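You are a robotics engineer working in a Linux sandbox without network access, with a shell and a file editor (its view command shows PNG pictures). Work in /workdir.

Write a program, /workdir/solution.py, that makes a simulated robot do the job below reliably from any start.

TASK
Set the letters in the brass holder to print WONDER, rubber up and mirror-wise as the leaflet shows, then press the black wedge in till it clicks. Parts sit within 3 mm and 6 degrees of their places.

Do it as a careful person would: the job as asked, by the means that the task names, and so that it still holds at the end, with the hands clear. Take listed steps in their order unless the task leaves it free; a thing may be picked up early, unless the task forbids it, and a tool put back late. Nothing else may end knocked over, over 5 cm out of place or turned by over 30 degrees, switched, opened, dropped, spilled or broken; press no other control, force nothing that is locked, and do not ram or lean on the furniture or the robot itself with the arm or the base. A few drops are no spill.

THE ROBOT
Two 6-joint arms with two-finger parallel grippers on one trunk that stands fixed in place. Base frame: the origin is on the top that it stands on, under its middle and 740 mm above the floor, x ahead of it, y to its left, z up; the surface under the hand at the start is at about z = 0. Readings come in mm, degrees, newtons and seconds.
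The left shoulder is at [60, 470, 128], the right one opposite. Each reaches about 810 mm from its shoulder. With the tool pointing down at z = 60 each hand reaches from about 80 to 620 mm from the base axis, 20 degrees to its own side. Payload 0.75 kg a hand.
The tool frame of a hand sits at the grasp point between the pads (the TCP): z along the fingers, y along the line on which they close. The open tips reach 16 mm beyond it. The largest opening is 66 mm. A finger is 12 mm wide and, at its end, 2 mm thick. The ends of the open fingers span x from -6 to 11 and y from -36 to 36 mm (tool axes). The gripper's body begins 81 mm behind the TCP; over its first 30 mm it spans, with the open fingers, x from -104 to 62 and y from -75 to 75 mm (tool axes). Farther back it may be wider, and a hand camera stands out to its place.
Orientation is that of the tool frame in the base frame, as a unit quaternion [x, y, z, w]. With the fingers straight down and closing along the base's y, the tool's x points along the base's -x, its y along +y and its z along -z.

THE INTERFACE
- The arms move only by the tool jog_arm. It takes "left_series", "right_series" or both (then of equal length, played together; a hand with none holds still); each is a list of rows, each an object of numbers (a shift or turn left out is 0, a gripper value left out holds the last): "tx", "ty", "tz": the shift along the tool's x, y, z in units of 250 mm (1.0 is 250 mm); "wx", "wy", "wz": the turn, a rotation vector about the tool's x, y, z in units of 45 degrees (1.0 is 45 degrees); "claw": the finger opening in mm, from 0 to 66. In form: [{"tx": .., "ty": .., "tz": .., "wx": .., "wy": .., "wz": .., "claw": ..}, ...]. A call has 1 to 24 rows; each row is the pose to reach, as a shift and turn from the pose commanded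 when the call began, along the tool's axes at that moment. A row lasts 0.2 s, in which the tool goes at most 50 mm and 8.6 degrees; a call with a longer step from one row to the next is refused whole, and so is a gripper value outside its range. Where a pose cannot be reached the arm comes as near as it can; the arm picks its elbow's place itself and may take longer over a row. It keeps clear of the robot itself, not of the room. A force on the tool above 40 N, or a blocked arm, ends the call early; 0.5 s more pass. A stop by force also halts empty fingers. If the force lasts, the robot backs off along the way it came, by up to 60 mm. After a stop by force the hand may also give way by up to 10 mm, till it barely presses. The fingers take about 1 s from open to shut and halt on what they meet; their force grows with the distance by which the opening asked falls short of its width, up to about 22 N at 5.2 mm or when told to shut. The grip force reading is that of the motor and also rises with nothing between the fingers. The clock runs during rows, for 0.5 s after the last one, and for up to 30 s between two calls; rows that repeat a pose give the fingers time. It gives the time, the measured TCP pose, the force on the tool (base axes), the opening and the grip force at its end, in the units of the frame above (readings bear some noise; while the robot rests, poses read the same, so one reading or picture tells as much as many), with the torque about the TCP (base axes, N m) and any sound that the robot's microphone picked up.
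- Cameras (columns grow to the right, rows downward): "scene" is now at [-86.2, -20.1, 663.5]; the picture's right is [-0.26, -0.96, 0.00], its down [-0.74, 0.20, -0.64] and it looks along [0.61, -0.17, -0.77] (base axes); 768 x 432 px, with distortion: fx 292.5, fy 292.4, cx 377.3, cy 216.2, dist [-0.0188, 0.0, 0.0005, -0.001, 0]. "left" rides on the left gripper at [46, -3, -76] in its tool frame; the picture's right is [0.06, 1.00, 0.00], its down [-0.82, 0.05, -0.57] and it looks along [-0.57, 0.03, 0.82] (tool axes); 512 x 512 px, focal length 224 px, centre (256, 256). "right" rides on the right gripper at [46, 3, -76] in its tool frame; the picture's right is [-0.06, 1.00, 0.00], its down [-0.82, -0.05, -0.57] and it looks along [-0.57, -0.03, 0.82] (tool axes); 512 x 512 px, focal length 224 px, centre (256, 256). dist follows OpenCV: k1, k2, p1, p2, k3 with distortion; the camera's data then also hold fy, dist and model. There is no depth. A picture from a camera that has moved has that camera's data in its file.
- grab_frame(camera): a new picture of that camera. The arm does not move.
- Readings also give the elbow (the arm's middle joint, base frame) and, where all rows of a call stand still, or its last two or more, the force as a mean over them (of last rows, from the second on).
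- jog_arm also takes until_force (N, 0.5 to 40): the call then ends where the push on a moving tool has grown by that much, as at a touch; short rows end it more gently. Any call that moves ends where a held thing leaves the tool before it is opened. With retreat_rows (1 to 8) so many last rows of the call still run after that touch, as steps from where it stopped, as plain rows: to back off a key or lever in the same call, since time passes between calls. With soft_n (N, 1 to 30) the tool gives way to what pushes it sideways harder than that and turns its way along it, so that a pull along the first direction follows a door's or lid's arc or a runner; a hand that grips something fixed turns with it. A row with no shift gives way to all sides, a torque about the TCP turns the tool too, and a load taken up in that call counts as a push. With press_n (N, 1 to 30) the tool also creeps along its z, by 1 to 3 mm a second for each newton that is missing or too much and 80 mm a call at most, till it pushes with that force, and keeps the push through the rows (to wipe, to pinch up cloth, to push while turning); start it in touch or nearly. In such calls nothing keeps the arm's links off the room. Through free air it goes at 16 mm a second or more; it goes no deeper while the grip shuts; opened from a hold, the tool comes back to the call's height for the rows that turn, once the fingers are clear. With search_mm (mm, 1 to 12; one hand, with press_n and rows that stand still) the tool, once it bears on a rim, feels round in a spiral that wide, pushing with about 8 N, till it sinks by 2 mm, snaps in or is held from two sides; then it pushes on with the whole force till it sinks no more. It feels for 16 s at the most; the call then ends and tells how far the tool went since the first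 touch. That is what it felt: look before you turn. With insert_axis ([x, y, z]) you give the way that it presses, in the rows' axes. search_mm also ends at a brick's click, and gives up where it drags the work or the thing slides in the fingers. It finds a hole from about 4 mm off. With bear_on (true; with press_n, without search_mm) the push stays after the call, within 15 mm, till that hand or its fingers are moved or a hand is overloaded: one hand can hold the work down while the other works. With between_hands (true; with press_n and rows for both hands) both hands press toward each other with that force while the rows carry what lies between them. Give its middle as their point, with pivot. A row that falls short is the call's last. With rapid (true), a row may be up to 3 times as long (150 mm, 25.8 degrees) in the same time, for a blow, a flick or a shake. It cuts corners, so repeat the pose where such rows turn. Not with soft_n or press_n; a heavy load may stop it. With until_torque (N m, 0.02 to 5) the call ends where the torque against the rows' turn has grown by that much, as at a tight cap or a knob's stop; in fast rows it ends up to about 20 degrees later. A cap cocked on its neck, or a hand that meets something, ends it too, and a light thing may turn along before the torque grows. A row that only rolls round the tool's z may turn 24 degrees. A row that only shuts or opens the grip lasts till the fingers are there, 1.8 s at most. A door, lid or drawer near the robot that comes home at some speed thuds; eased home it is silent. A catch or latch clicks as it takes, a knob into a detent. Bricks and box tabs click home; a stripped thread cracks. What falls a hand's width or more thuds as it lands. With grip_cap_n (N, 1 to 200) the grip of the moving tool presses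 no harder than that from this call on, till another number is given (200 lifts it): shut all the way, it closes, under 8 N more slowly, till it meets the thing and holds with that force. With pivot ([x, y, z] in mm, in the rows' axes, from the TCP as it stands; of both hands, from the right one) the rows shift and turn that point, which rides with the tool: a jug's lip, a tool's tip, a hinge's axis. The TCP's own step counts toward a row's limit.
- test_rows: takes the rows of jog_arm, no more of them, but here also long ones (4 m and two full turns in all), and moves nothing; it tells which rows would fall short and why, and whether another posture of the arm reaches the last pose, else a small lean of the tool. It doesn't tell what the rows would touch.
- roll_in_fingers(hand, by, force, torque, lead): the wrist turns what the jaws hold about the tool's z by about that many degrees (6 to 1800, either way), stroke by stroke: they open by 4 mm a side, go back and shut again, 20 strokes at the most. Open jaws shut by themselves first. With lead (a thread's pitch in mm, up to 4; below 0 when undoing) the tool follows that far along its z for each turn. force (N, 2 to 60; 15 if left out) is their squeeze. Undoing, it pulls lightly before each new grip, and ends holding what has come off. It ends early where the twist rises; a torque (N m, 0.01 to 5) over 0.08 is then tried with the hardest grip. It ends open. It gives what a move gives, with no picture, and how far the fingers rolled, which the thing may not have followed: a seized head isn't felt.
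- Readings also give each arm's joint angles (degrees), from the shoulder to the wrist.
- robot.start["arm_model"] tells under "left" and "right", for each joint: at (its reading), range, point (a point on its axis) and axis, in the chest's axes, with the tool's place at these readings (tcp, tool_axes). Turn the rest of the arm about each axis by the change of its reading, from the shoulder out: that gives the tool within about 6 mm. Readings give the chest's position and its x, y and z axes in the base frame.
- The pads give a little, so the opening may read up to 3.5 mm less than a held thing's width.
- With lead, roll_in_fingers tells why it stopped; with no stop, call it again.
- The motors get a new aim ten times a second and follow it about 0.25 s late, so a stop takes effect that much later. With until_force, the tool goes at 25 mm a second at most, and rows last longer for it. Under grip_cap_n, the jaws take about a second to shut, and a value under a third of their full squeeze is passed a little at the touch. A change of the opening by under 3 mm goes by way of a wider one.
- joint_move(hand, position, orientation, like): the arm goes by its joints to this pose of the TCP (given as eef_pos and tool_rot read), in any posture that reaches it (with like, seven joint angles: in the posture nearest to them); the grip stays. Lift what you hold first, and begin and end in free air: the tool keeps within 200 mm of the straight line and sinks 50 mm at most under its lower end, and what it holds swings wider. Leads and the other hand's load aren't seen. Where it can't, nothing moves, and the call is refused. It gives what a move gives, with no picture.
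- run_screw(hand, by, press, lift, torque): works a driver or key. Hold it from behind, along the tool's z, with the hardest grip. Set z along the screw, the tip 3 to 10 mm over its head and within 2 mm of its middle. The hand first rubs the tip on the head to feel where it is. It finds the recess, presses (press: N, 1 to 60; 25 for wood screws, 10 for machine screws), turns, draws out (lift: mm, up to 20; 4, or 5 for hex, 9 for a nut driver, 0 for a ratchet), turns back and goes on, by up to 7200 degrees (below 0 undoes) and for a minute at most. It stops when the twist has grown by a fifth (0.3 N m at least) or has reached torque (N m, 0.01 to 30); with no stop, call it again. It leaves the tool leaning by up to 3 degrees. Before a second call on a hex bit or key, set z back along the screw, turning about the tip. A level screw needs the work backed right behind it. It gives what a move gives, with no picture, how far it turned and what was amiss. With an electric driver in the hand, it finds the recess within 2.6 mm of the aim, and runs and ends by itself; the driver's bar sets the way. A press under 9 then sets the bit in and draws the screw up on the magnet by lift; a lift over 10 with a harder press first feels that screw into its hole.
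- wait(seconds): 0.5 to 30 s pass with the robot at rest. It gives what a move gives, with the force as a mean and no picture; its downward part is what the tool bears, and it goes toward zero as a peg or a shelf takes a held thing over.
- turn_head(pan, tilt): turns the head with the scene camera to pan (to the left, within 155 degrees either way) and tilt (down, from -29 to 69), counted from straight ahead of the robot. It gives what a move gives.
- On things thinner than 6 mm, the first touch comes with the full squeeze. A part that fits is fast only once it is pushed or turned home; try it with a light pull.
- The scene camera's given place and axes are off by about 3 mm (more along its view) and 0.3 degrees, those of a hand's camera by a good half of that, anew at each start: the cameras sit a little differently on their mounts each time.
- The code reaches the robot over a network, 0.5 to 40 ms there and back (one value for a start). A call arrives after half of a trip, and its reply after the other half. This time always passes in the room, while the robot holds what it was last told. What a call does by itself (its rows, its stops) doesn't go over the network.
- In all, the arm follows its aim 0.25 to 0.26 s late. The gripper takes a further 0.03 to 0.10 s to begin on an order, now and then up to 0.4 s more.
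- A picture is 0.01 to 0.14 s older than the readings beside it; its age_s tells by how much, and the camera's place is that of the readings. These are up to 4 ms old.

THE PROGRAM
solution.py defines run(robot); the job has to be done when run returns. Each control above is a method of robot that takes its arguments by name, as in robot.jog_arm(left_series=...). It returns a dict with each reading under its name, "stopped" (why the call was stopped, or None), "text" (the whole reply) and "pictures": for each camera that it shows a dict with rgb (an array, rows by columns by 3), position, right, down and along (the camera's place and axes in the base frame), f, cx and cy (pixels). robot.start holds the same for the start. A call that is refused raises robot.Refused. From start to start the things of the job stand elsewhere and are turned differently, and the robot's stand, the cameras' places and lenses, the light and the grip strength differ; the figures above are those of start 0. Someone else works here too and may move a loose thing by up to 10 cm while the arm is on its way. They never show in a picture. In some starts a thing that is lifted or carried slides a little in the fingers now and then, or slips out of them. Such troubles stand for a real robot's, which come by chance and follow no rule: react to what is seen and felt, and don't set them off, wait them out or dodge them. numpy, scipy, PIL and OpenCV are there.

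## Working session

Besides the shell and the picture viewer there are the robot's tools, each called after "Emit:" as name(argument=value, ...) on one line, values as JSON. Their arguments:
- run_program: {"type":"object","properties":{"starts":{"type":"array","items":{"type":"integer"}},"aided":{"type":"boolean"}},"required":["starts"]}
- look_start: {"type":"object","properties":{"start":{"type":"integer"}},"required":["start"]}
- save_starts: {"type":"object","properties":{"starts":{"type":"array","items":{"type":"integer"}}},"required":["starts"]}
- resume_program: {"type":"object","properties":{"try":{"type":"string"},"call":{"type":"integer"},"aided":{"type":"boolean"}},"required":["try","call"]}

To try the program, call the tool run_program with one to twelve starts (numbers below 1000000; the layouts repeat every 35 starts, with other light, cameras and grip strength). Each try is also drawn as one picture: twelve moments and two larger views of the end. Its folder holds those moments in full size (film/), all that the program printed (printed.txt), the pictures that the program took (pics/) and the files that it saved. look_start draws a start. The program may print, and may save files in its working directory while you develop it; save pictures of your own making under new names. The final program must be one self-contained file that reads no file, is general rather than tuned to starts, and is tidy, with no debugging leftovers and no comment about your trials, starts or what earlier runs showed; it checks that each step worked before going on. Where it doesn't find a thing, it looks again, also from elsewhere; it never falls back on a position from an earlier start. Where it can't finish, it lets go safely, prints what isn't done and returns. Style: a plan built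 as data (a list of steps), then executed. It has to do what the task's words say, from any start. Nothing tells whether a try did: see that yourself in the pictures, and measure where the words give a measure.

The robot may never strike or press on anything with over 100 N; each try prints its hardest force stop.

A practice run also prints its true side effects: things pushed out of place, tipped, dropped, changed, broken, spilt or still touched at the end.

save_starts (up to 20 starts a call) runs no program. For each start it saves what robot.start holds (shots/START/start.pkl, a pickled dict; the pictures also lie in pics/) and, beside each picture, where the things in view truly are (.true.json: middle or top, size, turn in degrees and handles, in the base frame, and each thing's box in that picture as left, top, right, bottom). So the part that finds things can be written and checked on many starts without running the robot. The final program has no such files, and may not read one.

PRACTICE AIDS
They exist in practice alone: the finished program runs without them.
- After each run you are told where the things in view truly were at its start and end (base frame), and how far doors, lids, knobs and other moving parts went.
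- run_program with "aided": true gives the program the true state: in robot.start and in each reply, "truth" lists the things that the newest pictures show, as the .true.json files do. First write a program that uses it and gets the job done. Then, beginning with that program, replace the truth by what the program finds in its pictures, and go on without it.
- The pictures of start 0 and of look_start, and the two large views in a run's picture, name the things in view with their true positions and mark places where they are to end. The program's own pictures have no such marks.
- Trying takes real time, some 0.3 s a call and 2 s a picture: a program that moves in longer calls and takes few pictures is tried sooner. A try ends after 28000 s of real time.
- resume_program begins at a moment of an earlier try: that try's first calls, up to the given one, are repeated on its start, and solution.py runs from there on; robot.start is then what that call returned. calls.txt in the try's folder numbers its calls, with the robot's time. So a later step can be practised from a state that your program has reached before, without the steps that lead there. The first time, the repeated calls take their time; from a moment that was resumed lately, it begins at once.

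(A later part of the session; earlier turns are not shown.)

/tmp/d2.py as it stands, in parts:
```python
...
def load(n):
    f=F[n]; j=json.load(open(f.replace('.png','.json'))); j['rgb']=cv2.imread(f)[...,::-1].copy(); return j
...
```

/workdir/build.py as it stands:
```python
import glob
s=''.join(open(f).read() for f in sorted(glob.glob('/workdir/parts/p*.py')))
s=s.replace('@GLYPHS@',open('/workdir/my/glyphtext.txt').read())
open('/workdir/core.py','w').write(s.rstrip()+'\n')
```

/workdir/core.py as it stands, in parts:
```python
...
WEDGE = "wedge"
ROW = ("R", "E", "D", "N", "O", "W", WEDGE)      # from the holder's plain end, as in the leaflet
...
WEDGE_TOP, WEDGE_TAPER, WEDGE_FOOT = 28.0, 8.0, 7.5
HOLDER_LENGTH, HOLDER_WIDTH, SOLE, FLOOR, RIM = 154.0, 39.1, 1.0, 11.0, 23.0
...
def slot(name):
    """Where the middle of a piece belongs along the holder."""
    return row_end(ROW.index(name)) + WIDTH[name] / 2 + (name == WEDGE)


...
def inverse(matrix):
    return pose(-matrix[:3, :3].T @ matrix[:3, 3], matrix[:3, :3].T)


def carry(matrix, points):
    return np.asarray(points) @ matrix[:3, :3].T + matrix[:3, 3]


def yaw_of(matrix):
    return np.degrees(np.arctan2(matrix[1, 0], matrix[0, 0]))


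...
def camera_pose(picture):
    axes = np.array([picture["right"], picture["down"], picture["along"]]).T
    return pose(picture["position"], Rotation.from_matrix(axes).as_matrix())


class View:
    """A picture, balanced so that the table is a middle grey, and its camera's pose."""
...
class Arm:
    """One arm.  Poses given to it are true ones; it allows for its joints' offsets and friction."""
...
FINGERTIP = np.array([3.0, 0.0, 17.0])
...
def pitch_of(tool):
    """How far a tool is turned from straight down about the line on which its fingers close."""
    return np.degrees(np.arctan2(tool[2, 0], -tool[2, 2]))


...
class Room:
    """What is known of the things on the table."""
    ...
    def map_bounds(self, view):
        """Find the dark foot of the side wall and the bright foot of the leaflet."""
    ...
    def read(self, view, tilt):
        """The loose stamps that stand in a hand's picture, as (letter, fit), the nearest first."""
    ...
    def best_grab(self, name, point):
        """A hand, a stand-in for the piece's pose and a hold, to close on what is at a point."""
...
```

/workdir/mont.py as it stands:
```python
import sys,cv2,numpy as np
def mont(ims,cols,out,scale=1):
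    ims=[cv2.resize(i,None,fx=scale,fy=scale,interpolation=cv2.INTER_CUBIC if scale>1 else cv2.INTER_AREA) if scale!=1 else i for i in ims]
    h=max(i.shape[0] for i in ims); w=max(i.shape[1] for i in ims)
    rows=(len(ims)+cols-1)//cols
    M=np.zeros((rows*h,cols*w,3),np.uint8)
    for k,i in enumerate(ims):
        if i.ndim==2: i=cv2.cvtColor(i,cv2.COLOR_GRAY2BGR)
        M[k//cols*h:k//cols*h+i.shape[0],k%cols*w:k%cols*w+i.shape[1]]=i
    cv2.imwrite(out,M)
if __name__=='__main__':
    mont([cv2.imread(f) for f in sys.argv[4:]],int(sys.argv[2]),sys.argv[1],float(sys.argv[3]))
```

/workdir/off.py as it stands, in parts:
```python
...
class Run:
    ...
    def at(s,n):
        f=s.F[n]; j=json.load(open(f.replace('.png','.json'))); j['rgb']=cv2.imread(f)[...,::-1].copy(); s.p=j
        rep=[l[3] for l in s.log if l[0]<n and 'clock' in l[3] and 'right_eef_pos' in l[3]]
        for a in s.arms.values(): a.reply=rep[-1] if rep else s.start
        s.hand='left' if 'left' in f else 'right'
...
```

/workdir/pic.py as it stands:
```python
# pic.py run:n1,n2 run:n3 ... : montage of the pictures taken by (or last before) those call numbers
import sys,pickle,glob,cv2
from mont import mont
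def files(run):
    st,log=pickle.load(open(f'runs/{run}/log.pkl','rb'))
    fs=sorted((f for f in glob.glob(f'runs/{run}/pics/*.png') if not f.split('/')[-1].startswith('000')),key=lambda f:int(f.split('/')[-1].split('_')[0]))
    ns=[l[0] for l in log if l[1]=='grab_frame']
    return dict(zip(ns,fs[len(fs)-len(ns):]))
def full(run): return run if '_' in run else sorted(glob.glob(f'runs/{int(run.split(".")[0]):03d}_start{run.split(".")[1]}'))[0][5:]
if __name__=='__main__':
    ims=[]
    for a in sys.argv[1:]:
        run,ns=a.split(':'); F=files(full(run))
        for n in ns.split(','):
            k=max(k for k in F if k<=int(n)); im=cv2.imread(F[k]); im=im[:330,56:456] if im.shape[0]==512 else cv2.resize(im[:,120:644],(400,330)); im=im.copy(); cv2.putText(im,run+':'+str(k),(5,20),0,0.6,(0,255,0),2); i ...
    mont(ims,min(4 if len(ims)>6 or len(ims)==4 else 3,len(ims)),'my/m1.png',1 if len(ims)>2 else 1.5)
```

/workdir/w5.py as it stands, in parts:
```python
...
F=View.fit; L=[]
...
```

```bash
cd /workdir && cat off.py | head -60; ls shots | tr '\n' ' '; ls shots/5 shots/5/pics; grep -l "best_grab" *.py
```

```text
# offline helpers: rebuild views of a logged run
import sys,pickle,re,time,json,cv2; sys.path.insert(0,'/workdir')
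from core import *
from pic import files,full
from mont import mont
np.set_printoptions(suppress=True,precision=1,linewidth=200)
class Run:
    def __init__(s,run):
        s.run=run=full(run); s.F=files(run); s.start,s.log=pickle.load(open(f'runs/{run}/log.pkl','rb')); s.Refused=Exception
        s.arms={h:Arm(s,h,[]) for h in SIDE}; s.lines=open(f'runs/{run}/res.txt').read().splitlines()
        for h in SIDE:
            n=[n for n in s.F if h in s.F[n]][0]; s.at(n); s.arms[h].calibrate()
    def at(s,n):
        f=s.F[n]; j=json.load(open(f.replace('.png','.json'))); j['rgb']=cv2.imread(f)[...,::-1].copy(); s.p=j
        rep=[l[3] for l in s.log if l[0]<n and 'clock' in l[3] and 'right_eef_pos' in l[3]]
        for a in s.arms.values(): a.reply=rep[-1] if rep else s.start
        s.hand='left' if 'left' in f else 'right'
    def grab_frame(s,camera): return {'pictures':{camera:s.p}}
    def view(s,n):
        s.at(n); return s.arms[s.hand].look()
    def truth(s,n):
        return {t['name']:t for t in [l for l in s.log if l[0]==n][0][3].get('truth') or []}
def overlay(v,shape,place,blind=None,brass=False,box=(200,140,310,280),k=3,label=''):
    x0,y0,x1,y1=box
    im=cv2.resize(np.uint8(np.clip(v.rgb[y0:y1,x0:x1,::-1],0,255)),None,fx=k,fy=k,interpolation=cv2.INTER_CUBIC)
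    pts,ways,ch=v.edge_points(shape,place,blind)
    if len(pts):
        e,o,c=v.find_edges(place,pts,ways,ch,2,brass)
        for p,q,ok in zip(v.project(carry(place,pts)),e,c):
            cv2.circle(im,tuple(np.int32((p-(x0,y0)+.5)*k)),2,(0,255,0) if ok and np.linalg.norm(p-q)<1 else (0,0,255),-1)
    cv2.putText(im,label,(5,20),0,0.6,(255,0,0),2); return im
0 1 10 11 12 13 14 15 16 17 18 19 2 20 201 21 22 23 24 25 26 27 28 29 3 30 31 32 33 34 4 5 6 7 700 722 726 730 735 757 761 765 770 792 796 8 800 805 827 831 835 9 shots/5:
pics
start.pkl

shots/5/pics:
000_left.json
000_left.png
000_left.true.json
000_right.json
000_right.png
000_right.true.json
000_scene.json
000_scene.png
000_scene.true.json
core.py
solution.py
```

```bash
cd /workdir && cat > q16.py <<'EOF'
from off import *
import glob
Arm.can_take=lambda s,t,m=5: True
done={}
for d in sorted(glob.glob('runs/0[3-6]*_start*/rec.pkl'),reverse=True):
    run=d.split('/')[1]; lay=int(run.split('start')[1])%35
    if lay in done: continue
    try:
        rec=pickle.load(open(d,'rb')); rec=[r for r in rec if r[4].get('held')==WEDGE and r[1]=='sight_holder']
        if not rec: continue
        r=Run(run); n=[n for n in r.F if 'scene' in r.F[n]][0]; r.at(n); v=View(r.p,camera_pose(r.p))
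    except Exception as e: continue
    room=Room(r.arms); room.map_bounds(v); room.holder=rec[-1][4]['holder']; room.row=list(ROW)
    x0=room.leaflet[0,3]; dx=0 if x0>500 else -50 if x0>450 else -100
    T={}
    for l in r.log:
        for t in l[3].get('truth') or []: T[t['name']]=t
    room.spots=[np.array(T[k]['centre']) for k in ('letter a stamp','letter s stamp') if k in T]
    r.at(max(k for k in r.F if k<=rec[-1][0]))
    top=carry(room.holder,(slot(WEDGE)+3,0,FLOOR+WEDGE_TOP+7)); out=[]
    for i in range(3):
        way=room.best_grab(WEDGE,top)
        if not way: out.append('NONE'); break
        hand,piece,hold=way; room.failed.append((hand,piece@hold)); t=inverse(room.holder)@piece@hold
        out.append('%s tip %s pitch %.0f yaw %.0f'%(hand[0],carry(t,FINGERTIP),pitch_of(t),yaw_of(t)))
    done[lay]=1; print(lay,' | '.join(out),flush=True)
print(sorted(set(range(35))-set(done)))
EOF
python3 build.py; timeout 500 python3 q16.py
```

```text
7 l tip [61.7  0.  42. ] pitch -0 yaw 0 | l tip [61.7  0.  42. ] pitch -0 yaw -180 | l tip [64.1  0.  42.5] pitch -24 yaw -180
6 r tip [61.7  0.  42. ] pitch -0 yaw 0 | r tip [61.7  0.  42. ] pitch -0 yaw -180 | r tip [59.3  0.  42.5] pitch -24 yaw 0
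5 r tip [61.7  0.  42. ] pitch -0 yaw 180 | l tip [61.7  0.  42. ] pitch -0 yaw 180 | r tip [60.5  0.  42.1] pitch -12 yaw -0
31 r tip [64.1 -0.  42.5] pitch -24 yaw -180 | r tip [64.1 -0.  42.5] pitch 24 yaw -0 | r tip [66.2 -0.  44. ] pitch -48 yaw 180
30 r tip [61.7  0.  42. ] pitch -0 yaw -0 | r tip [61.7  0.  42. ] pitch -0 yaw 180 | r tip [59.3  0.  42.5] pitch -24 yaw -0
21 l tip [60.5 -0.  42.1] pitch -12 yaw -0 | l tip [60.5 -0.  42.1] pitch 12 yaw 180 | r tip [64.1 -0.  42.5] pitch 24 yaw -0
1 r tip [61.7  0.  42. ] pitch -0 yaw 0 | r tip [61.7  0.  42. ] pitch -0 yaw -180 | r tip [64.1  0.  42.5] pitch -24 yaw -180
32 r tip [61.7 -0.  42. ] pitch -0 yaw 180 | r tip [61.7 -0.  42. ] pitch -0 yaw -0 | r tip [64.1 -0.  42.5] pitch -24 yaw 180
23 l tip [61.7 -0.  42. ] pitch -0 yaw -0 | l tip [61.7 -0.  42. ] pitch -0 yaw 180 | r tip [61.7 -0.  42. ] pitch -0 yaw -0
3 r tip [61.7  0.  42. ] pitch -0 yaw 0 | r tip [61.7  0.  42. ] pitch -0 yaw -180 | r tip [64.1  0.  42.5] pitch -24 yaw -180
0 r tip [62.9  0.  42.1] pitch -12 yaw -180 | r tip [62.9  0.  42.1] pitch 12 yaw 0 | r tip [65.1  0.  43. ] pitch 34 yaw 0
18 r tip [61.7 -0.  42. ] pitch -0 yaw -180 | r tip [64.1 -0.  42.5] pitch -24 yaw -180 | r tip [59.3 -0.  42.5] pitch 24 yaw -180
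27 r tip [61.7  0.  42. ] pitch -0 yaw 0 | r tip [61.7  0.  42. ] pitch 0 yaw -180 | r tip [64.1  0.  42.5] pitch -24 yaw -180
25 r tip [61.7  0.  42. ] pitch -0 yaw 0 | r tip [61.7  0.  42. ] pitch -0 yaw -180 | r tip [59.3  0.  42.5] pitch -24 yaw 0
29 l tip [61.7  0.  42. ] pitch -0 yaw 0 | l tip [61.7  0.  42. ] pitch -0 yaw 180 | r tip [60.5  0.  42.1] pitch 12 yaw 180
15 l tip [61.7 -0.  42. ] pitch -0 yaw -0 | l tip [61.7 -0.  42. ] pitch -0 yaw 180 | l tip [64.1 -0.  42.5] pitch -24 yaw 180
13 l tip [61.7 -0.  42. ] pitch -0 yaw -0 | l tip [61.7 -0.  42. ] pitch -0 yaw 180 | r tip [62.9 -0.  42.1] pitch 12 yaw -0
9 r tip [61.7 -0.  42. ] pitch -0 yaw 180 | r tip [59.3 -0.  42.5] pitch 24 yaw -180 | r tip [61.7 -0.  45. ] pitch -0 yaw 90
26 r tip [61.7  0.  42. ] pitch -0 yaw 0 | r tip [61.7  0.  42. ] pitch -0 yaw -180 | r tip [64.1  0.  42.5] pitch -24 yaw -180
28 r tip [61.7  0.  42. ] pitch -0 yaw 0 | r tip [61.7  0.  42. ] pitch -0 yaw -180 | r tip [59.3  0.  42.5] pitch -24 yaw 0
24 r tip [61.7 -0.  42. ] pitch -0 yaw 0 | r tip [61.7 -0.  42. ] pitch -0 yaw -180 | r tip [59.3 -0.  42.5] pitch -24 yaw 0
22 r tip [61.7 -0.  42. ] pitch -0 yaw -0 | r tip [59.3 -0.  42.5] pitch -24 yaw -0 | r tip [64.1 -0.  42.5] pitch 24 yaw -0
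17 r tip [61.7  0.  42. ] pitch -0 yaw 0 | r tip [61.7  0.  42. ] pitch -0 yaw -180 | r tip [59.3  0.  42.5] pitch -24 yaw 0
20 r tip [61.7  0.  42. ] pitch -0 yaw 0 | r tip [61.7  0.  42. ] pitch -0 yaw -180 | r tip [59.3  0.  42.5] pitch -24 yaw 0
19 r tip [61.7  0.  42. ] pitch -0 yaw 0 | r tip [61.7  0.  42. ] pitch -0 yaw -180 | r tip [59.3  0.  42.5] pitch -24 yaw 0
16 r tip [61.7  0.  42. ] pitch -0 yaw 0 | r tip [61.7  0.  42. ] pitch -0 yaw -180 | r tip [59.3  0.  42.5] pitch -24 yaw 0
14 r tip [61.7 -0.  42. ] pitch -0 yaw 0 | r tip [61.7 -0.  42. ] pitch -0 yaw -180 | r tip [59.3 -0.  42.5] pitch -24 yaw 0
12 r tip [61.7 -0.  42. ] pitch -0 yaw 0 | r tip [61.7 -0.  42. ] pitch 0 yaw -180 | r tip [64.1 -0.  42.5] pitch -24 yaw -180
11 r tip [61.7 -0.  42. ] pitch 0 yaw -0 | r tip [61.7 -0.  42. ] pitch -0 yaw 180 | r tip [64.1 -0.  42.5] pitch -24 yaw 180
10 r tip [60.5 -0.  42.1] pitch -12 yaw -0 | r tip [60.5 -0.  42.1] pitch 12 yaw 180 | r tip [65.1 -0.  43. ] pitch 34 yaw -0
8 r tip [61.7 -0.  42. ] pitch 0 yaw 180 | l tip [61.7 -0.  42. ] pitch -0 yaw -0 | l tip [61.7 -0.  42. ] pitch 0 yaw 180
4 r tip [61.7 -0.  42. ] pitch -0 yaw -0 | r tip [61.7 -0.  42. ] pitch -0 yaw 180 | r tip [64.1 -0.  42.5] pitch -24 yaw 180
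2 r tip [61.7 -0.  42. ] pitch -0 yaw -0 | r tip [61.7 -0.  42. ] pitch -0 yaw 180 | r tip [59.3 -0.  42.5] pitch -24 yaw -0
[33, 34]
```

```bash
cd /workdir && python3 build.py && cp core.py solution.py && cp core.py my/core_ctx15a.py && awk 'length>100{print FILENAME": "FNR}' solution.py; python3 - <<'EOF'
import ast,re
s=open('solution.py').read(); t=ast.parse(s)
names=[n.name for n in ast.walk(t) if isinstance(n,(ast.FunctionDef,ast.ClassDef))]+[x.id for n in t.body if isinstance(n,ast.Assign) for tg in n.targets for x in ast.walk(tg) if isinstance(x,ast.Name)]
print([n for n in names if len(re.findall(r'\b'+n+r'\b',s))<2])
EOF
diff my/solution_run056.py solution.py
```

```text
[]
948a949,952
>     def in_channel(self, point):
>         x, y, z = abs(carry(inverse(self.holder), point))
>         return x < CHANNEL_END and y < DEPTH / 2 and z < FLOOR + GLYPH_TOP
> 
1141c1145
<                 balls.append(np.c_[centres, np.full(len(centres), 5)])
---
>                 balls += [np.c_[centres, np.full(len(centres), 5)]] * (name != without)
1305c1309
<         balls, least, best = self.balls(), np.inf, None
---
>         balls, least, best = self.balls(name), np.inf, None
1395a1400,1407
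>     def touch_down(self, tool, heights):
>         """Lower the hand through these heights over a pose, till it bears on something."""
>         for z in heights:
>             before = self.arm.tool()[2, 3]
>             self.arm.push(shift(z=z) @ tool)
>             if before - self.arm.tool()[2, 3] < 1.2 and self.bears():
>                 break
> 
1397,1398c1409
<         """Ease off, let go and lift the hand away."""
<         self.arm.glide(self.arm.tool())
---
>         """Let go and lift the hand away."""
1665,1666c1676,1677
<     def grab(self, name, point):
<         """Try to lift whatever lies at a point near the holder, and leave it on the table."""
---
>     def reach_over(self, name, point):
>         """Bring a hand over a point near the holder; gives a stand-in for the piece and a hold."""
1669c1680
<             return
---
>             return None
1676,1680c1687,1701
<         piece = room.holder @ piece
<         self.arm.settle(lifted(hand, piece @ hold, 45), 2.5, 2)
<         self.direct = False
<         if (all(self.arm.settle(raised(hand, piece @ hold, z), 1.3, 3) < 4 for z in (20, 10, 0))
<                 and self.take(name, piece, HOLDER_WIDTH - 2)):
---
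>         self.arm.settle(lifted(hand, room.holder @ piece @ hold, 45), 2.5, 2)
>         return room.holder @ piece, hold
> 
>     def grab(self, name, point):
>         """Try to lift whatever lies at a point near the holder, and leave it on the table."""
>         if not (way := self.reach_over(name, point)):
>             return
>         (piece, hold), arm, self.direct = way, self.arm, False
>         if all(arm.settle(raised(arm.hand, piece @ hold, z), 1.3, 3) < 4 for z in (20, 10, 0)):
>             if not self.take(name, piece, HOLDER_WIDTH - 2) and self.room.in_channel(point):
>                 arm.grip(DEPTH + 9)              # what lies flat in there barely tops the rim
>                 self.touch_down(piece @ hold, np.arange(-2, -11, -1.5))
>                 arm.glide(arm.tool())
>                 self.take(name, shift(z=-6) @ piece, DEPTH + 4)
>         if self.held:
1682c1703
<             room.lose(name)
---
>             self.room.lose(name)
1710,1714c1731
<         for z in np.arange(top - 7, -15, -2.5):
<             height = arm.tool()[2, 3]
<             arm.push(shift(z=z) @ goal @ self.hold)
<             if height - arm.tool()[2, 3] < 1.2 and self.bears():
<                 break
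---
>         self.touch_down(goal @ self.hold, np.arange(top - 7, -15, -2.5))
1719a1737
>         arm.glide(arm.tool())                    # ease off
1738c1756
<         """Bring the held piece over the channel, let it down and close it up to the row."""
---
>         """Bring the held piece over the channel, let it down and push it home."""
1763a1782,1783
>         room.slack = (setting.end - slot(name)) * (name != WEDGE)
>         room.row.append(name)
1765c1785
<             self.press_home()
---
>             self.press(arm.tool())
1768,1770d1787
<             self.check_grip()
<         room.slack = (setting.end - slot(name)) * (name != WEDGE)
<         room.row.append(name)
1803c1820
<         """Push the held letter along the channel, and the row before it."""
---
>         """Push the held letter along the channel, and the row before it; then stand it there."""
1809,1810c1826
<         if self.foot()[2] > height + 1.5:
<             self.arm.push(at(height, side, x=self.foot()[0] - 1))
---
>         self.touch_down(at(height, side, x=self.foot()[0] + 0.5), (-0.5, -2.5, -4.5))
1812,1826c1828,1842
<     def press_home(self):
<         """Press the held wedge down, harder and harder, till it clicks and stays in when let go."""
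<         arm = self.arm
<         for _ in range(3):
<             tool = arm.tool()
<             for depth in np.arange(2, 18, 1.5):
<                 if not self.latched() and not self.bears(22):
<                     arm.push(shift(z=-depth) @ tool)
<             self.open_fingers()
<             if self.latched():
<                 return
<             arm.settle(shift(*2 * self.room.holder[:2, 0], 1) @ tool, 1, 3)     # away from the row
<             self.hold = self.hold @ inverse(tool) @ arm.tool()
<             arm.grip(0)
<         raise Trouble("the wedge does not click")
---
>     def press(self, tool):
>         """Press down from a pose, harder and harder, till the wedge clicks."""
>         for depth in np.arange(2, 22, 1.5):
>             if not self.latched() and not self.bears(22):
>                 self.arm.push(shift(z=-depth) @ tool)
> 
>     def press_on_top(self):
>         """Press the wedge that stands in its place with the tips of the shut fingers."""
>         top = carry(self.room.holder, (slot(WEDGE) + 3, 0, FLOOR + WEDGE_TOP + 7))
>         if way := self.reach_over(WEDGE, top):
>             piece, hold = way
>             self.arm.grip(0)
>             self.arm.settle(shift(z=4) @ piece @ hold, 1.3, 3)
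>             self.press(piece @ hold)
>             self.rise(55)
1843d1858
<             self.open_fingers()
1896c1911
<         """See that the letters are there and leave room; if not, the last one has to come out."""
---
>         """See that the pieces are home and leave room; if not, the last one has to come out."""
1897a1913,1915
>         for _ in range(3):
>             if last == WEDGE and not self.latched():
>                 self.press_on_top()
1900c1918
<             raise Trouble("the wedge has come loose")
---
>             raise Trouble("the wedge does not click")
```

Emit:
run_program(starts=[324,325,326,327,328,329,330,331,332,333,334,335])

```text
start 324: the program ran to its end; ended at 338 s after 409 calls; force stops 0; side effects: none; picture: runs/065_start324/film.png
truly, at the start (base frame, mm): brass letter holder middle [180.0, -325.0, 12.0], turned 47.0 degrees; letter r stamp middle [274.0, -261.0, 16.0], turned -104.0 degrees; letter e stamp middle [316.0, -312.0, 16.0], turned -169.0 degrees; letter d stamp middle [344.0, -91.0, 16.0], turned 21.0 degrees; letter n stamp middle [265.0, -178.0, 16.0], turned 107.0 degrees; letter o stamp middle [432.0, -224.0, 16.0], turned 145.0 degrees; letter w stamp middle [398.0, -100.0, 16.0], turned 53.0 degrees; locking wedge middle [299.0, -512.0, 14.0], turned 108.0 degrees; shrine column middle [423.0, 345.0, 69.0], turned -90.0 degrees; letter s stamp middle [338.0, -460.0, 16.0], turned -90.0 degrees; shrine plinth middle [318.0, 495.0, 10.0], turned -90.0 degrees; shrine column middle [423.0, 285.0, 69.0], turned -90.0 degrees; leaflet middle [627.0, 495.0, 133.0], turned -90.0 degrees; column stand middle [423.0, 315.0, 10.0], turned -90.0 degrees; shrine roof middle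 [298.0, 270.0, 22.0], turned -90.0 degrees; brass finial middle [413.0, 220.0, 15.0], turned -90.0 degrees
truly, at the end (base frame, mm): brass letter holder middle [180.0, -325.0, 12.0], turned 47.0 degrees; letter r stamp middle [140.0, -368.0, 27.0], turned 47.0 degrees; letter e stamp middle [150.0, -357.0, 27.0], turned 47.0 degrees; letter d stamp middle [162.0, -345.0, 27.0], turned 47.0 degrees; letter n stamp middle [175.0, -331.0, 27.0], turned -133.0 degrees; letter o stamp middle [189.0, -316.0, 27.0], turned 47.0 degrees; letter w stamp middle [206.0, -298.0, 27.0], turned 47.0 degrees; locking wedge middle [220.0, -282.0, 25.0], turned 47.0 degrees; letter s stamp middle [338.0, -460.0, 16.0], turned -90.0 degrees; shrine column middle [423.0, 345.0, 69.0], turned -90.0 degrees; shrine plinth middle [318.0, 495.0, 10.0], turned -90.0 degrees; shrine column middle [423.0, 285.0, 69.0], turned -90.0 degrees; leaflet middle [627.0, 495.0, 133.0], turned -90.0 degrees; column stand middle [423.0, 315.0, 10.0], turned -90.0 degrees; leaflet middle [594.0, -238.0, 133.0], turned -94.0 degrees; shrine roof middle [298.0, 270.0, 22.0], turned -90.0 degrees
Trying to set the D: the D is not where it was.
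Trying to set the N: stopped in row 8 (right hand): the held thing left the tool; the commanded pose is now the measured one.
WONDER is set and the wedge has clicked.

start 325: the program ran to its end; ended at 297 s after 203 calls; force stops 0; side effects: none; picture: runs/065_start325/film.png
truly, at the start (base frame, mm): brass letter holder middle [197.0, -296.0, 12.0], turned -56.0 degrees; letter r stamp middle [320.0, -320.0, 16.0], turned -26.0 degrees; letter e stamp middle [327.0, -137.0, 16.0], turned -35.0 degrees; letter d stamp middle [282.0, -9.0, 16.0], turned -163.0 degrees; letter n stamp middle [288.0, -231.0, 16.0], turned 49.0 degrees; letter o stamp middle [190.0, -174.0, 16.0], turned -100.0 degrees; letter w stamp middle [338.0, 80.0, 16.0], turned 175.0 degrees; locking wedge middle [259.0, -119.0, 14.0], turned 59.0 degrees; shrine column middle [373.0, 395.0, 69.0], turned -90.0 degrees; shrine column middle [373.0, 335.0, 69.0], turned -90.0 degrees; letter s stamp middle [288.0, -410.0, 16.0], turned -90.0 degrees; leaflet middle [577.0, 545.0, 133.0], turned -90.0 degrees; column stand middle [373.0, 365.0, 10.0], turned -90.0 degrees; shrine plinth middle [268.0, 545.0, 10.0], turned -90.0 degrees; brass finial middle [363.0, 270.0, 15.0], turned -90.0 degrees; shrine roof middle [248.0, 320.0, 22.0], turned -90.0 degrees
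truly, at the end (base frame, mm): brass letter holder middle [197.0, -296.0, 12.0], turned -56.0 degrees; letter r stamp middle [164.0, -247.0, 27.0], turned -56.0 degrees; letter e stamp middle [173.0, -260.0, 27.0], turned -55.0 degrees; letter d stamp middle [182.0, -274.0, 27.0], turned -56.0 degrees; letter n stamp middle [193.0, -289.0, 27.0], turned 124.0 degrees; letter o stamp middle [205.0, -306.0, 27.0], turned -56.0 degrees; letter w stamp middle [218.0, -326.0, 27.0], turned -56.0 degrees; locking wedge middle [231.0, -345.0, 25.0], turned -56.0 degrees; shrine column middle [373.0, 395.0, 69.0], turned -90.0 degrees; shrine column middle [373.0, 335.0, 69.0], turned -90.0 degrees; leaflet middle [577.0, 545.0, 133.0], turned -90.0 degrees; letter s stamp middle [288.0, -410.0, 16.0], turned -90.0 degrees; column stand middle [373.0, 365.0, 10.0], turned -90.0 degrees; shrine plinth middle [268.0, 545.0, 10.0], turned -90.0 degrees; brass finial middle [363.0, 270.0, 15.0], turned -90.0 degrees; shrine roof middle [248.0, 320.0, 22.0], turned -90.0 degrees
WONDER is set and the wedge has clicked.

start 326: the program ran to its end; ended at 512 s after 341 calls; force stops 0; side effects: none; picture: runs/065_start326/film.png
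truly, at the start (base frame, mm): brass letter holder middle [294.0, -161.0, 12.0], turned 76.0 degrees; letter r stamp middle [432.0, -183.0, 16.0], turned -101.0 degrees; letter e stamp middle [307.0, -276.0, 16.0], turned 33.0 degrees; letter d stamp middle [158.0, -191.0, 16.0], turned -91.0 degrees; letter n stamp middle [402.0, -326.0, 16.0], turned -77.0 degrees; letter o stamp middle [387.0, -109.0, 16.0], turned 36.0 degrees; letter w stamp middle [461.0, 56.0, 16.0], turned 167.0 degrees; locking wedge middle [384.0, 73.0, 14.0], turned 36.0 degrees; shrine column middle [423.0, 395.0, 69.0], turned -90.0 degrees; shrine column middle [423.0, 335.0, 69.0], turned -90.0 degrees; shrine plinth middle [318.0, 545.0, 10.0], turned -90.0 degrees; column stand middle [423.0, 365.0, 10.0], turned -90.0 degrees; leaflet middle [626.0, 545.0, 133.0], turned -90.0 degrees; shrine roof middle [298.0, 320.0, 22.0], turned -90.0 degrees; brass finial middle [413.0, 270.0, 15.0], turned -90.0 degrees; letter s stamp middle [338.0, -410.0, 16.0], turned -90.0 degrees
truly, at the end (base frame, mm): brass letter holder middle [295.0, -161.0, 12.0], turned 76.0 degrees; letter r stamp middle [281.0, -218.0, 27.0], turned 76.0 degrees; letter e stamp middle [284.0, -203.0, 27.0], turned 76.0 degrees; letter d stamp middle [288.0, -187.0, 27.0], turned 76.0 degrees; letter n stamp middle [292.0, -168.0, 27.0], turned -104.0 degrees; letter o stamp middle [298.0, -149.0, 27.0], turned 76.0 degrees; letter w stamp middle [304.0, -125.0, 27.0], turned 76.0 degrees; locking wedge middle [309.0, -103.0, 25.0], turned -104.0 degrees; shrine column middle [423.0, 395.0, 69.0], turned -90.0 degrees; shrine column middle [423.0, 335.0, 69.0], turned -90.0 degrees; letter s stamp middle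 [338.0, -410.0, 16.0], turned -90.0 degrees; shrine plinth middle [318.0, 545.0, 10.0], turned -90.0 degrees; column stand middle [423.0, 365.0, 10.0], turned -90.0 degrees; leaflet middle [626.0, 545.0, 133.0], turned -90.0 degrees; shrine roof middle [298.0, 320.0, 22.0], turned -90.0 degrees; brass finial middle [413.0, 270.0, 15.0], turned -90.0 degrees
Trying to set the E: the E has left the fingers.
Trying to set the N: the N has left the fingers.
WONDER is set and the wedge has clicked.

start 327: the program ran to its end; ended at 327 s after 239 calls; force stops 0; side effects: none; picture: runs/065_start327/film.png
truly, at the start (base frame, mm): brass letter holder middle [369.0, -83.0, 12.0], turned -10.0 degrees; letter r stamp middle [428.0, -255.0, 16.0], turned 160.0 degrees; letter e stamp middle [168.0, -256.0, 16.0], turned 56.0 degrees; letter d stamp middle [353.0, -6.0, 16.0], turned 3.0 degrees; letter n stamp middle [436.0, -303.0, 16.0], turned 98.0 degrees; letter o stamp middle [249.0, -199.0, 16.0], turned -173.0 degrees; letter w stamp middle [379.0, 35.0, 16.0], turned -88.0 degrees; locking wedge middle [264.0, -437.0, 14.0], turned 143.0 degrees; letter a stamp middle [268.0, -20.0, 16.0], turned -90.0 degrees; letter s stamp middle [338.0, -410.0, 16.0], turned -90.0 degrees; brass finial middle [413.0, 220.0, 15.0], turned -90.0 degrees; brass finial middle [413.0, 270.0, 15.0], turned -90.0 degrees; shrine roof middle [298.0, 320.0, 22.0], turned -90.0 degrees; leaflet middle [608.0, -187.0, 133.0], turned -91.0 degrees; shrine column middle [423.0, 335.0, 69.0], turned -90.0 degrees; column stand middle [423.0, 365.0, 10.0], turned -90.0 degrees
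truly, at the end (base frame, mm): brass letter holder middle [369.0, -85.0, 12.0], turned -10.0 degrees; letter r stamp middle [311.0, -75.0, 27.0], turned -10.0 degrees; letter e stamp middle [326.0, -77.0, 27.0], turned -10.0 degrees; letter d stamp middle [343.0, -80.0, 27.0], turned -10.0 degrees; letter n stamp middle [361.0, -84.0, 27.0], turned -10.0 degrees; letter o stamp middle [381.0, -87.0, 27.0], turned 170.0 degrees; letter w stamp middle [405.0, -91.0, 27.0], turned -10.0 degrees; locking wedge middle [427.0, -95.0, 25.0], turned 170.0 degrees; shrine column middle [423.0, 395.0, 69.0], turned -90.0 degrees; shrine column middle [423.0, 335.0, 69.0], turned -90.0 degrees; letter s stamp middle [338.0, -410.0, 16.0], turned -90.0 degrees; shrine plinth middle [318.0, 545.0, 10.0], turned -90.0 degrees; column stand middle [423.0, 365.0, 10.0], turned -90.0 degrees; leaflet middle [627.0, 545.0, 133.0], turned -90.0 degrees; shrine roof middle [298.0, 320.0, 22.0], turned -90.0 degrees; brass finial middle [413.0, 270.0, 15.0], turned -90.0 degrees
WONDER is set and the wedge has clicked.

start 328: the program ran to its end; ended at 385 s after 255 calls; force stops 0; side effects: none; picture: runs/065_start328/film.png
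truly, at the start (base frame, mm): brass letter holder middle [336.0, 12.0, 12.0], turned 79.0 degrees; letter r stamp middle [412.0, -32.0, 16.0], turned 178.0 degrees; letter e stamp middle [470.0, -127.0, 16.0], turned 92.0 degrees; letter d stamp middle [439.0, -233.0, 16.0], turned -145.0 degrees; letter n stamp middle [306.0, -136.0, 16.0], turned -100.0 degrees; letter o stamp middle [418.0, -296.0, 16.0], turned 26.0 degrees; letter w stamp middle [212.0, -206.0, 16.0], turned -47.0 degrees; locking wedge middle [216.0, 1.0, 14.0], turned -100.0 degrees; letter a stamp middle [268.0, -20.0, 16.0], turned -90.0 degrees; letter s stamp middle [338.0, -410.0, 16.0], turned -90.0 degrees; brass finial middle [413.0, 220.0, 15.0], turned -90.0 degrees; leaflet middle [617.0, -236.0, 133.0], turned -91.0 degrees; brass finial middle [413.0, 270.0, 15.0], turned -90.0 degrees; shrine roof middle [298.0, 320.0, 22.0], turned -90.0 degrees; shrine column middle [423.0, 335.0, 69.0], turned -90.0 degrees; column stand middle [423.0, 365.0, 10.0], turned -90.0 degrees
truly, at the end (base frame, mm): brass letter holder middle [336.0, 10.0, 12.0], turned 79.0 degrees; letter r stamp middle [324.0, -47.0, 27.0], turned 79.0 degrees; letter e stamp middle [327.0, -32.0, 27.0], turned 79.0 degrees; letter d stamp middle [331.0, -16.0, 27.0], turned 79.0 degrees; letter n stamp middle [335.0, 3.0, 27.0], turned -101.0 degrees; letter o stamp middle [339.0, 23.0, 27.0], turned 79.0 degrees; letter w stamp middle [343.0, 47.0, 27.0], turned 79.0 degrees; locking wedge middle [347.0, 69.0, 25.0], turned -101.0 degrees; shrine column middle [423.0, 395.0, 69.0], turned -90.0 degrees; shrine column middle [423.0, 335.0, 69.0], turned -90.0 degrees; letter s stamp middle [338.0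, -410.0, 16.0], turned -90.0 degrees; column stand middle [423.0, 365.0, 10.0], turned -90.0 degrees; shrine plinth middle [318.0, 545.0, 10.0], turned -90.0 degrees; leaflet middle [626.0, 545.0, 133.0], turned -90.0 degrees; shrine roof middle [298.0, 320.0, 22.0], turned -90.0 degrees; brass finial middle [413.0, 270.0, 15.0], turned -90.0 degrees
Trying to set the N: stopped in row 8 (right hand): the held thing left the tool; the commanded pose is now the measured one.
WONDER is set and the wedge has clicked.

start 329: the program ran to its end; ended at 312 s after 206 calls; force stops 0; side effects: none; picture: runs/065_start329/film.png
truly, at the start (base frame, mm): brass letter holder middle [252.0, -298.0, 12.0], turned 1.0 degrees; letter r stamp middle [138.0, -238.0, 16.0], turned -11.0 degrees; letter e stamp middle [125.0, -97.0, 16.0], turned 147.0 degrees; letter d stamp middle [122.0, -29.0, 16.0], turned 58.0 degrees; letter n stamp middle [398.0, -336.0, 16.0], turned 109.0 degrees; letter o stamp middle [333.0, -230.0, 16.0], turned -38.0 degrees; letter w stamp middle [332.0, -134.0, 16.0], turned -168.0 degrees; locking wedge middle [261.0, -131.0, 14.0], turned -47.0 degrees; shrine column middle [373.0, 345.0, 69.0], turned -90.0 degrees; leaflet middle [577.0, 495.0, 133.0], turned -90.0 degrees; letter s stamp middle [288.0, -460.0, 16.0], turned -90.0 degrees; shrine column middle [373.0, 285.0, 69.0], turned -90.0 degrees; shrine plinth middle [268.0, 495.0, 10.0], turned -90.0 degrees; column stand middle [373.0, 315.0, 10.0], turned -90.0 degrees; leaflet middle [573.0, -253.0, 133.0], turned -92.0 degrees; brass finial middle [363.0, 220.0, 15.0], turned -90.0 degrees
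truly, at the end (base frame, mm): brass letter holder middle [252.0, -298.0, 12.0], turned 1.0 degrees; letter r stamp middle [193.0, -299.0, 27.0], turned 1.0 degrees; letter e stamp middle [209.0, -299.0, 27.0], turned 1.0 degrees; letter d stamp middle [225.0, -298.0, 27.0], turned 1.0 degrees; letter n stamp middle [244.0, -298.0, 27.0], turned 1.0 degrees; letter o stamp middle [265.0, -298.0, 27.0], turned -179.0 degrees; letter w stamp middle [289.0, -297.0, 27.0], turned 1.0 degrees; locking wedge middle [311.0, -297.0, 25.0], turned 1.0 degrees; shrine column middle [373.0, 345.0, 69.0], turned -90.0 degrees; letter s stamp middle [288.0, -460.0, 16.0], turned -90.0 degrees; leaflet middle [577.0, 495.0, 133.0], turned -90.0 degrees; shrine column middle [373.0, 285.0, 69.0], turned -90.0 degrees; shrine plinth middle [268.0, 495.0, 10.0], turned -90.0 degrees; column stand middle [373.0, 315.0, 10.0], turned -90.0 degrees; leaflet middle [573.0, -253.0, 133.0], turned -92.0 degrees; plum paint tub middle [628.0, -545.0, 23.0], turned -105.0 degrees
WONDER is set and the wedge has clicked.

start 330: the program ran to its end; ended at 577 s after 373 calls; force stops 0; side effects: none; picture: runs/065_start330/film.png
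truly, at the start (base frame, mm): brass letter holder middle [263.0, 127.0, 12.0], turned -28.0 degrees; letter r stamp middle [268.0, -350.0, 16.0], turned -171.0 degrees; letter e stamp middle [166.0, -48.0, 16.0], turned 112.0 degrees; letter d stamp middle [304.0, -81.0, 16.0], turned 21.0 degrees; letter n stamp middle [160.0, -176.0, 16.0], turned -64.0 degrees; letter o stamp middle [322.0, -194.0, 16.0], turned 18.0 degrees; letter w stamp middle [219.0, -111.0, 16.0], turned 94.0 degrees; locking wedge middle [317.0, -284.0, 14.0], turned -125.0 degrees; brass finial middle [363.0, 220.0, 15.0], turned -90.0 degrees; leaflet middle [564.0, -187.0, 133.0], turned -89.0 degrees; letter a stamp middle [218.0, -20.0, 16.0], turned -90.0 degrees; shrine column middle [373.0, 335.0, 69.0], turned -90.0 degrees; brass finial middle [363.0, 270.0, 15.0], turned -90.0 degrees; shrine roof middle [248.0, 320.0, 22.0], turned -90.0 degrees; shrine column middle [373.0, 395.0, 69.0], turned -90.0 degrees; column stand middle [373.0, 365.0, 10.0], turned -90.0 degrees
truly, at the end (base frame, mm): brass letter holder middle [263.0, 127.0, 12.0], turned -28.0 degrees; letter r stamp middle [211.0, 154.0, 27.0], turned -28.0 degrees; letter e stamp middle [225.0, 146.0, 27.0], turned -28.0 degrees; letter d stamp middle [240.0, 139.0, 27.0], turned -28.0 degrees; letter n stamp middle [256.0, 130.0, 27.0], turned 152.0 degrees; letter o stamp middle [275.0, 120.0, 27.0], turned -28.0 degrees; letter w stamp middle [297.0, 109.0, 27.0], turned -28.0 degrees; locking wedge middle [316.0, 99.0, 25.0], turned 152.0 degrees; shrine column middle [373.0, 395.0, 69.0], turned -90.0 degrees; shrine column middle [373.0, 335.0, 69.0], turned -90.0 degrees; leaflet middle [577.0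, 545.0, 133.0], turned -90.0 degrees; column stand middle [373.0, 365.0, 10.0], turned -90.0 degrees; letter s stamp middle [288.0, -410.0, 16.0], turned -90.0 degrees; shrine plinth middle [268.0, 545.0, 10.0], turned -90.0 degrees; brass finial middle [363.0, 270.0, 15.0], turned -90.0 degrees; shrine roof middle [248.0, 320.0, 22.0], turned -90.0 degrees
Trying to set the O: the O is not where it was.
Trying to set the O: the O is not where it was.
WONDER is set and the wedge has clicked.

start 331: the program ran to its end; ended at 332 s after 356 calls; force stops 0; side effects: none; picture: runs/065_start331/film.png
truly, at the start (base frame, mm): brass letter holder middle [242.0, -265.0, 12.0], turned 0.0 degrees; letter r stamp middle [248.0, -124.0, 16.0], turned -14.0 degrees; letter e stamp middle [401.0, -6.0, 16.0], turned 67.0 degrees; letter d stamp middle [195.0, -371.0, 16.0], turned 116.0 degrees; letter n stamp middle [81.0, -348.0, 16.0], turned -13.0 degrees; letter o stamp middle [407.0, -252.0, 16.0], turned 118.0 degrees; letter w stamp middle [284.0, -63.0, 16.0], turned 4.0 degrees; locking wedge middle [419.0, -56.0, 14.0], turned -174.0 degrees; shrine column middle [373.0, 395.0, 69.0], turned -90.0 degrees; shrine column middle [373.0, 335.0, 69.0], turned -90.0 degrees; column stand middle [373.0, 365.0, 10.0], turned -90.0 degrees; leaflet middle [577.0, 545.0, 133.0], turned -90.0 degrees; shrine plinth middle [268.0, 545.0, 10.0], turned -90.0 degrees; brass finial middle [363.0, 270.0, 15.0], turned -90.0 degrees; shrine roof middle [248.0, 320.0, 22.0], turned -90.0 degrees; brass finial middle [363.0, 220.0, 15.0], turned -90.0 degrees
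truly, at the end (base frame, mm): brass letter holder middle [242.0, -265.0, 12.0], turned 0.0 degrees; letter r stamp middle [183.0, -265.0, 27.0], turned 0.0 degrees; letter e stamp middle [199.0, -265.0, 27.0], turned 0.0 degrees; letter d stamp middle [216.0, -265.0, 27.0], turned 0.0 degrees; letter n stamp middle [234.0, -265.0, 27.0], turned 0.0 degrees; letter o stamp middle [255.0, -265.0, 27.0], turned 0.0 degrees; letter w stamp middle [279.0, -264.0, 27.0], turned 0.0 degrees; locking wedge middle [301.0, -264.0, 25.0], turned 0.0 degrees; shrine column middle [373.0, 395.0, 69.0], turned -90.0 degrees; shrine column middle [373.0, 335.0, 69.0], turned -90.0 degrees; column stand middle [373.0, 365.0, 10.0], turned -90.0 degrees; leaflet middle [577.0, 545.0, 133.0], turned -90.0 degrees; shrine plinth middle [268.0, 545.0, 10.0], turned -90.0 degrees; letter s stamp middle [288.0, -410.0, 16.0], turned -90.0 degrees; brass finial middle [363.0, 270.0, 15.0], turned -90.0 degrees; shrine roof middle [248.0, 320.0, 22.0], turned -90.0 degrees
Trying to set the N: the N is not where it was.
WONDER is set and the wedge has clicked.

start 332: the program ran to its end; ended at 323 s after 255 calls; force stops 0; side effects: none; picture: runs/065_start332/film.png
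truly, at the start (base frame, mm): brass letter holder middle [281.0, -120.0, 12.0], turned 1.0 degrees; letter r stamp middle [169.0, -328.0, 16.0], turned 180.0 degrees; letter e stamp middle [473.0, -170.0, 16.0], turned 161.0 degrees; letter d stamp middle [395.0, -153.0, 16.0], turned -70.0 degrees; letter n stamp middle [416.0, -304.0, 16.0], turned -128.0 degrees; letter o stamp middle [203.0, -178.0, 16.0], turned -167.0 degrees; letter w stamp middle [221.0, -47.0, 16.0], turned 13.0 degrees; locking wedge middle [378.0, 23.0, 14.0], turned 143.0 degrees; letter a stamp middle [268.0, -20.0, 16.0], turned -90.0 degrees; letter s stamp middle [338.0, -410.0, 16.0], turned -90.0 degrees; brass finial middle [413.0, 220.0, 15.0], turned -90.0 degrees; brass finial middle [413.0, 270.0, 15.0], turned -90.0 degrees; leaflet middle [629.0, -165.0, 133.0], turned -89.0 degrees; shrine roof middle [298.0, 320.0, 22.0], turned -90.0 degrees; shrine column middle [423.0, 335.0, 69.0], turned -90.0 degrees; column stand middle [423.0, 365.0, 10.0], turned -90.0 degrees
truly, at the end (base frame, mm): brass letter holder middle [281.0, -120.0, 12.0], turned 1.0 degrees; letter r stamp middle [223.0, -121.0, 27.0], turned 1.0 degrees; letter e stamp middle [238.0, -120.0, 27.0], turned 1.0 degrees; letter d stamp middle [255.0, -120.0, 27.0], turned 1.0 degrees; letter n stamp middle [274.0, -120.0, 27.0], turned -179.0 degrees; letter o stamp middle [294.0, -120.0, 27.0], turned -179.0 degrees; letter w stamp middle [318.0, -119.0, 27.0], turned 1.0 degrees; locking wedge middle [341.0, -119.0, 25.0], turned -179.0 degrees; shrine column middle [423.0, 395.0, 69.0], turned -90.0 degrees; shrine column middle [423.0, 335.0, 69.0], turned -90.0 degrees; letter s stamp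 middle [338.0, -410.0, 16.0], turned -90.0 degrees; shrine plinth middle [318.0, 545.0, 10.0], turned -90.0 degrees; column stand middle [423.0, 365.0, 10.0], turned -90.0 degrees; leaflet middle [626.0, 545.0, 133.0], turned -90.0 degrees; shrine roof middle [298.0, 320.0, 22.0], turned -90.0 degrees; brass finial middle [413.0, 270.0, 15.0], turned -90.0 degrees
WONDER is set and the wedge has clicked.

start 333: the program ran to its end; ended at 343 s after 448 calls; force stops 0; side effects: none; picture: runs/065_start333/film.png
truly, at the start (base frame, mm): brass letter holder middle [229.0, -312.0, 12.0], turned 49.0 degrees; letter r stamp middle [344.0, -374.0, 16.0], turned 166.0 degrees; letter e stamp middle [383.0, -166.0, 16.0], turned -100.0 degrees; letter d stamp middle [248.0, -208.0, 16.0], turned -144.0 degrees; letter n stamp middle [321.0, -109.0, 16.0], turned -84.0 degrees; letter o stamp middle [341.0, -330.0, 16.0], turned 37.0 degrees; letter w stamp middle [382.0, -78.0, 16.0], turned 163.0 degrees; locking wedge middle [179.0, -419.0, 14.0], turned -35.0 degrees; shrine column middle [423.0, 345.0, 69.0], turned -90.0 degrees; letter s stamp middle [338.0, -460.0, 16.0], turned -90.0 degrees; shrine plinth middle [318.0, 495.0, 10.0], turned -90.0 degrees; shrine column middle [423.0, 285.0, 69.0], turned -90.0 degrees; column stand middle [423.0, 315.0, 10.0], turned -90.0 degrees; leaflet middle [627.0, 495.0, 133.0], turned -90.0 degrees; shrine roof middle [298.0, 270.0, 22.0], turned -90.0 degrees; leaflet middle [613.0, -275.0, 133.0], turned -94.0 degrees
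truly, at the end (base frame, mm): brass letter holder middle [223.0, -318.0, 12.0], turned 49.0 degrees; letter r stamp middle [185.0, -362.0, 27.0], turned 49.0 degrees; letter e stamp middle [195.0, -350.0, 27.0], turned 49.0 degrees; letter d stamp middle [206.0, -337.0, 27.0], turned 49.0 degrees; letter n stamp middle [218.0, -324.0, 27.0], turned 49.0 degrees; letter o stamp middle [232.0, -308.0, 27.0], turned 49.0 degrees; letter w stamp middle [248.0, -290.0, 27.0], turned 49.0 degrees; locking wedge middle [262.0, -273.0, 25.0], turned 49.0 degrees; shrine column middle [423.0, 345.0, 69.0], turned -90.0 degrees; shrine plinth middle [318.0, 495.0, 10.0], turned -90.0 degrees; letter s stamp middle [338.0, -460.0, 16.0], turned -90.0 degrees; shrine column middle [423.0, 285.0, 69.0], turned -90.0 degrees; column stand middle [423.0, 315.0, 10.0], turned -90.0 degrees; leaflet middle [627.0, 495.0, 133.0], turned -90.0 degrees; shrine roof middle [298.0, 270.0, 22.0], turned -90.0 degrees; brass finial middle [413.0, 220.0, 15.0], turned -90.0 degrees
WONDER is set and the wedge has clicked.

start 334: the program ran to its end; ended at 348 s after 226 calls; force stops 0; side effects: none; picture: runs/065_start334/film.png
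truly, at the start (base frame, mm): brass letter holder middle [401.0, -328.0, 12.0], turned 80.0 degrees; letter r stamp middle [207.0, -259.0, 16.0], turned 3.0 degrees; letter e stamp middle [435.0, -61.0, 16.0], turned 31.0 degrees; letter d stamp middle [234.0, -107.0, 16.0], turned 15.0 degrees; letter n stamp middle [426.0, -121.0, 16.0], turned -52.0 degrees; letter o stamp middle [296.0, -125.0, 16.0], turned 111.0 degrees; letter w stamp middle [387.0, 20.0, 16.0], turned -164.0 degrees; locking wedge middle [395.0, -479.0, 14.0], turned -34.0 degrees; letter a stamp middle [268.0, -20.0, 16.0], turned -90.0 degrees; letter s stamp middle [338.0, -410.0, 16.0], turned -90.0 degrees; brass finial middle [413.0, 220.0, 15.0], turned -90.0 degrees; leaflet middle [619.0, -212.0, 133.0], turned -90.0 degrees; brass finial middle [413.0, 270.0, 15.0], turned -90.0 degrees; shrine column middle [423.0, 335.0, 69.0], turned -90.0 degrees; shrine roof middle [298.0, 320.0, 22.0], turned -90.0 degrees; moss paint tub middle [678.0, 105.0, 23.0], turned -90.0 degrees
truly, at the end (base frame, mm): brass letter holder middle [402.0, -328.0, 12.0], turned 81.0 degrees; letter r stamp middle [393.0, -386.0, 27.0], turned 81.0 degrees; letter e stamp middle [396.0, -370.0, 27.0], turned 81.0 degrees; letter d stamp middle [398.0, -354.0, 27.0], turned 81.0 degrees; letter n stamp middle [401.0, -336.0, 27.0], turned -99.0 degrees; letter o stamp middle [404.0, -315.0, 27.0], turned 81.0 degrees; letter w stamp middle [408.0, -290.0, 27.0], turned 81.0 degrees; locking wedge middle [412.0, -270.0, 25.0], turned -99.0 degrees; shrine column middle [423.0, 395.0, 69.0], turned -90.0 degrees; shrine column middle [423.0, 335.0, 69.0], turned -90.0 degrees; letter s stamp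 middle [338.0, -410.0, 16.0], turned -90.0 degrees; column stand middle [423.0, 365.0, 10.0], turned -90.0 degrees; shrine plinth middle [318.0, 545.0, 10.0], turned -90.0 degrees; leaflet middle [627.0, 545.0, 133.0], turned -90.0 degrees; shrine roof middle [298.0, 320.0, 22.0], turned -90.0 degrees; brass finial middle [413.0, 270.0, 15.0], turned -90.0 degrees
Trying to set the N: the N is not where it was.
WONDER is set and the wedge has clicked.

start 335: the program ran to its end; ended at 335 s after 224 calls; force stops 0; side effects: none; picture: runs/065_start335/film.png
truly, at the start (base frame, mm): brass letter holder middle [398.0, -228.0, 12.0], turned 116.0 degrees; letter r stamp middle [57.0, -279.0, 16.0], turned 70.0 degrees; letter e stamp middle [326.0, -16.0, 16.0], turned -86.0 degrees; letter d stamp middle [238.0, 128.0, 16.0], turned 89.0 degrees; letter n stamp middle [89.0, -169.0, 16.0], turned 145.0 degrees; letter o stamp middle [230.0, -136.0, 16.0], turned -1.0 degrees; letter w stamp middle [201.0, 86.0, 16.0], turned -76.0 degrees; locking wedge middle [241.0, 41.0, 14.0], turned -176.0 degrees; letter a stamp middle [218.0, -20.0, 16.0], turned -90.0 degrees; brass finial middle [363.0, 220.0, 15.0], turned -90.0 degrees; letter s stamp middle [288.0, -410.0, 16.0], turned -90.0 degrees; brass finial middle [363.0, 270.0, 15.0], turned -90.0 degrees; shrine column middle [373.0, 335.0, 69.0], turned -90.0 degrees; shrine roof middle [248.0, 320.0, 22.0], turned -90.0 degrees; leaflet middle [580.0, -236.0, 133.0], turned -89.0 degrees; moss paint tub middle [628.0, 105.0, 23.0], turned -90.0 degrees
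truly, at the end (base frame, mm): brass letter holder middle [400.0, -228.0, 12.0], turned 116.0 degrees; letter r stamp middle [426.0, -280.0, 27.0], turned 116.0 degrees; letter e stamp middle [419.0, -266.0, 27.0], turned 116.0 degrees; letter d stamp middle [411.0, -251.0, 27.0], turned 116.0 degrees; letter n stamp middle [403.0, -234.0, 27.0], turned 116.0 degrees; letter o stamp middle [395.0, -216.0, 27.0], turned 116.0 degrees; letter w stamp middle [384.0, -194.0, 27.0], turned 116.0 degrees; locking wedge middle [374.0, -174.0, 25.0], turned 116.0 degrees; shrine column middle [373.0, 395.0, 69.0], turned -90.0 degrees; shrine column middle [373.0, 335.0, 69.0], turned -90.0 degrees; leaflet middle [576.0, 545.0, 133.0], turned -90.0 degrees; column stand middle [373.0, 365.0, 10.0], turned -90.0 degrees; letter s stamp middle [288.0, -410.0, 16.0], turned -90.0 degrees; shrine plinth middle [268.0, 545.0, 10.0], turned -90.0 degrees; brass finial middle [363.0, 270.0, 15.0], turned -90.0 degrees; shrine roof middle [248.0, 320.0, 22.0], turned -90.0 degrees
WONDER is set and the wedge has clicked.
```

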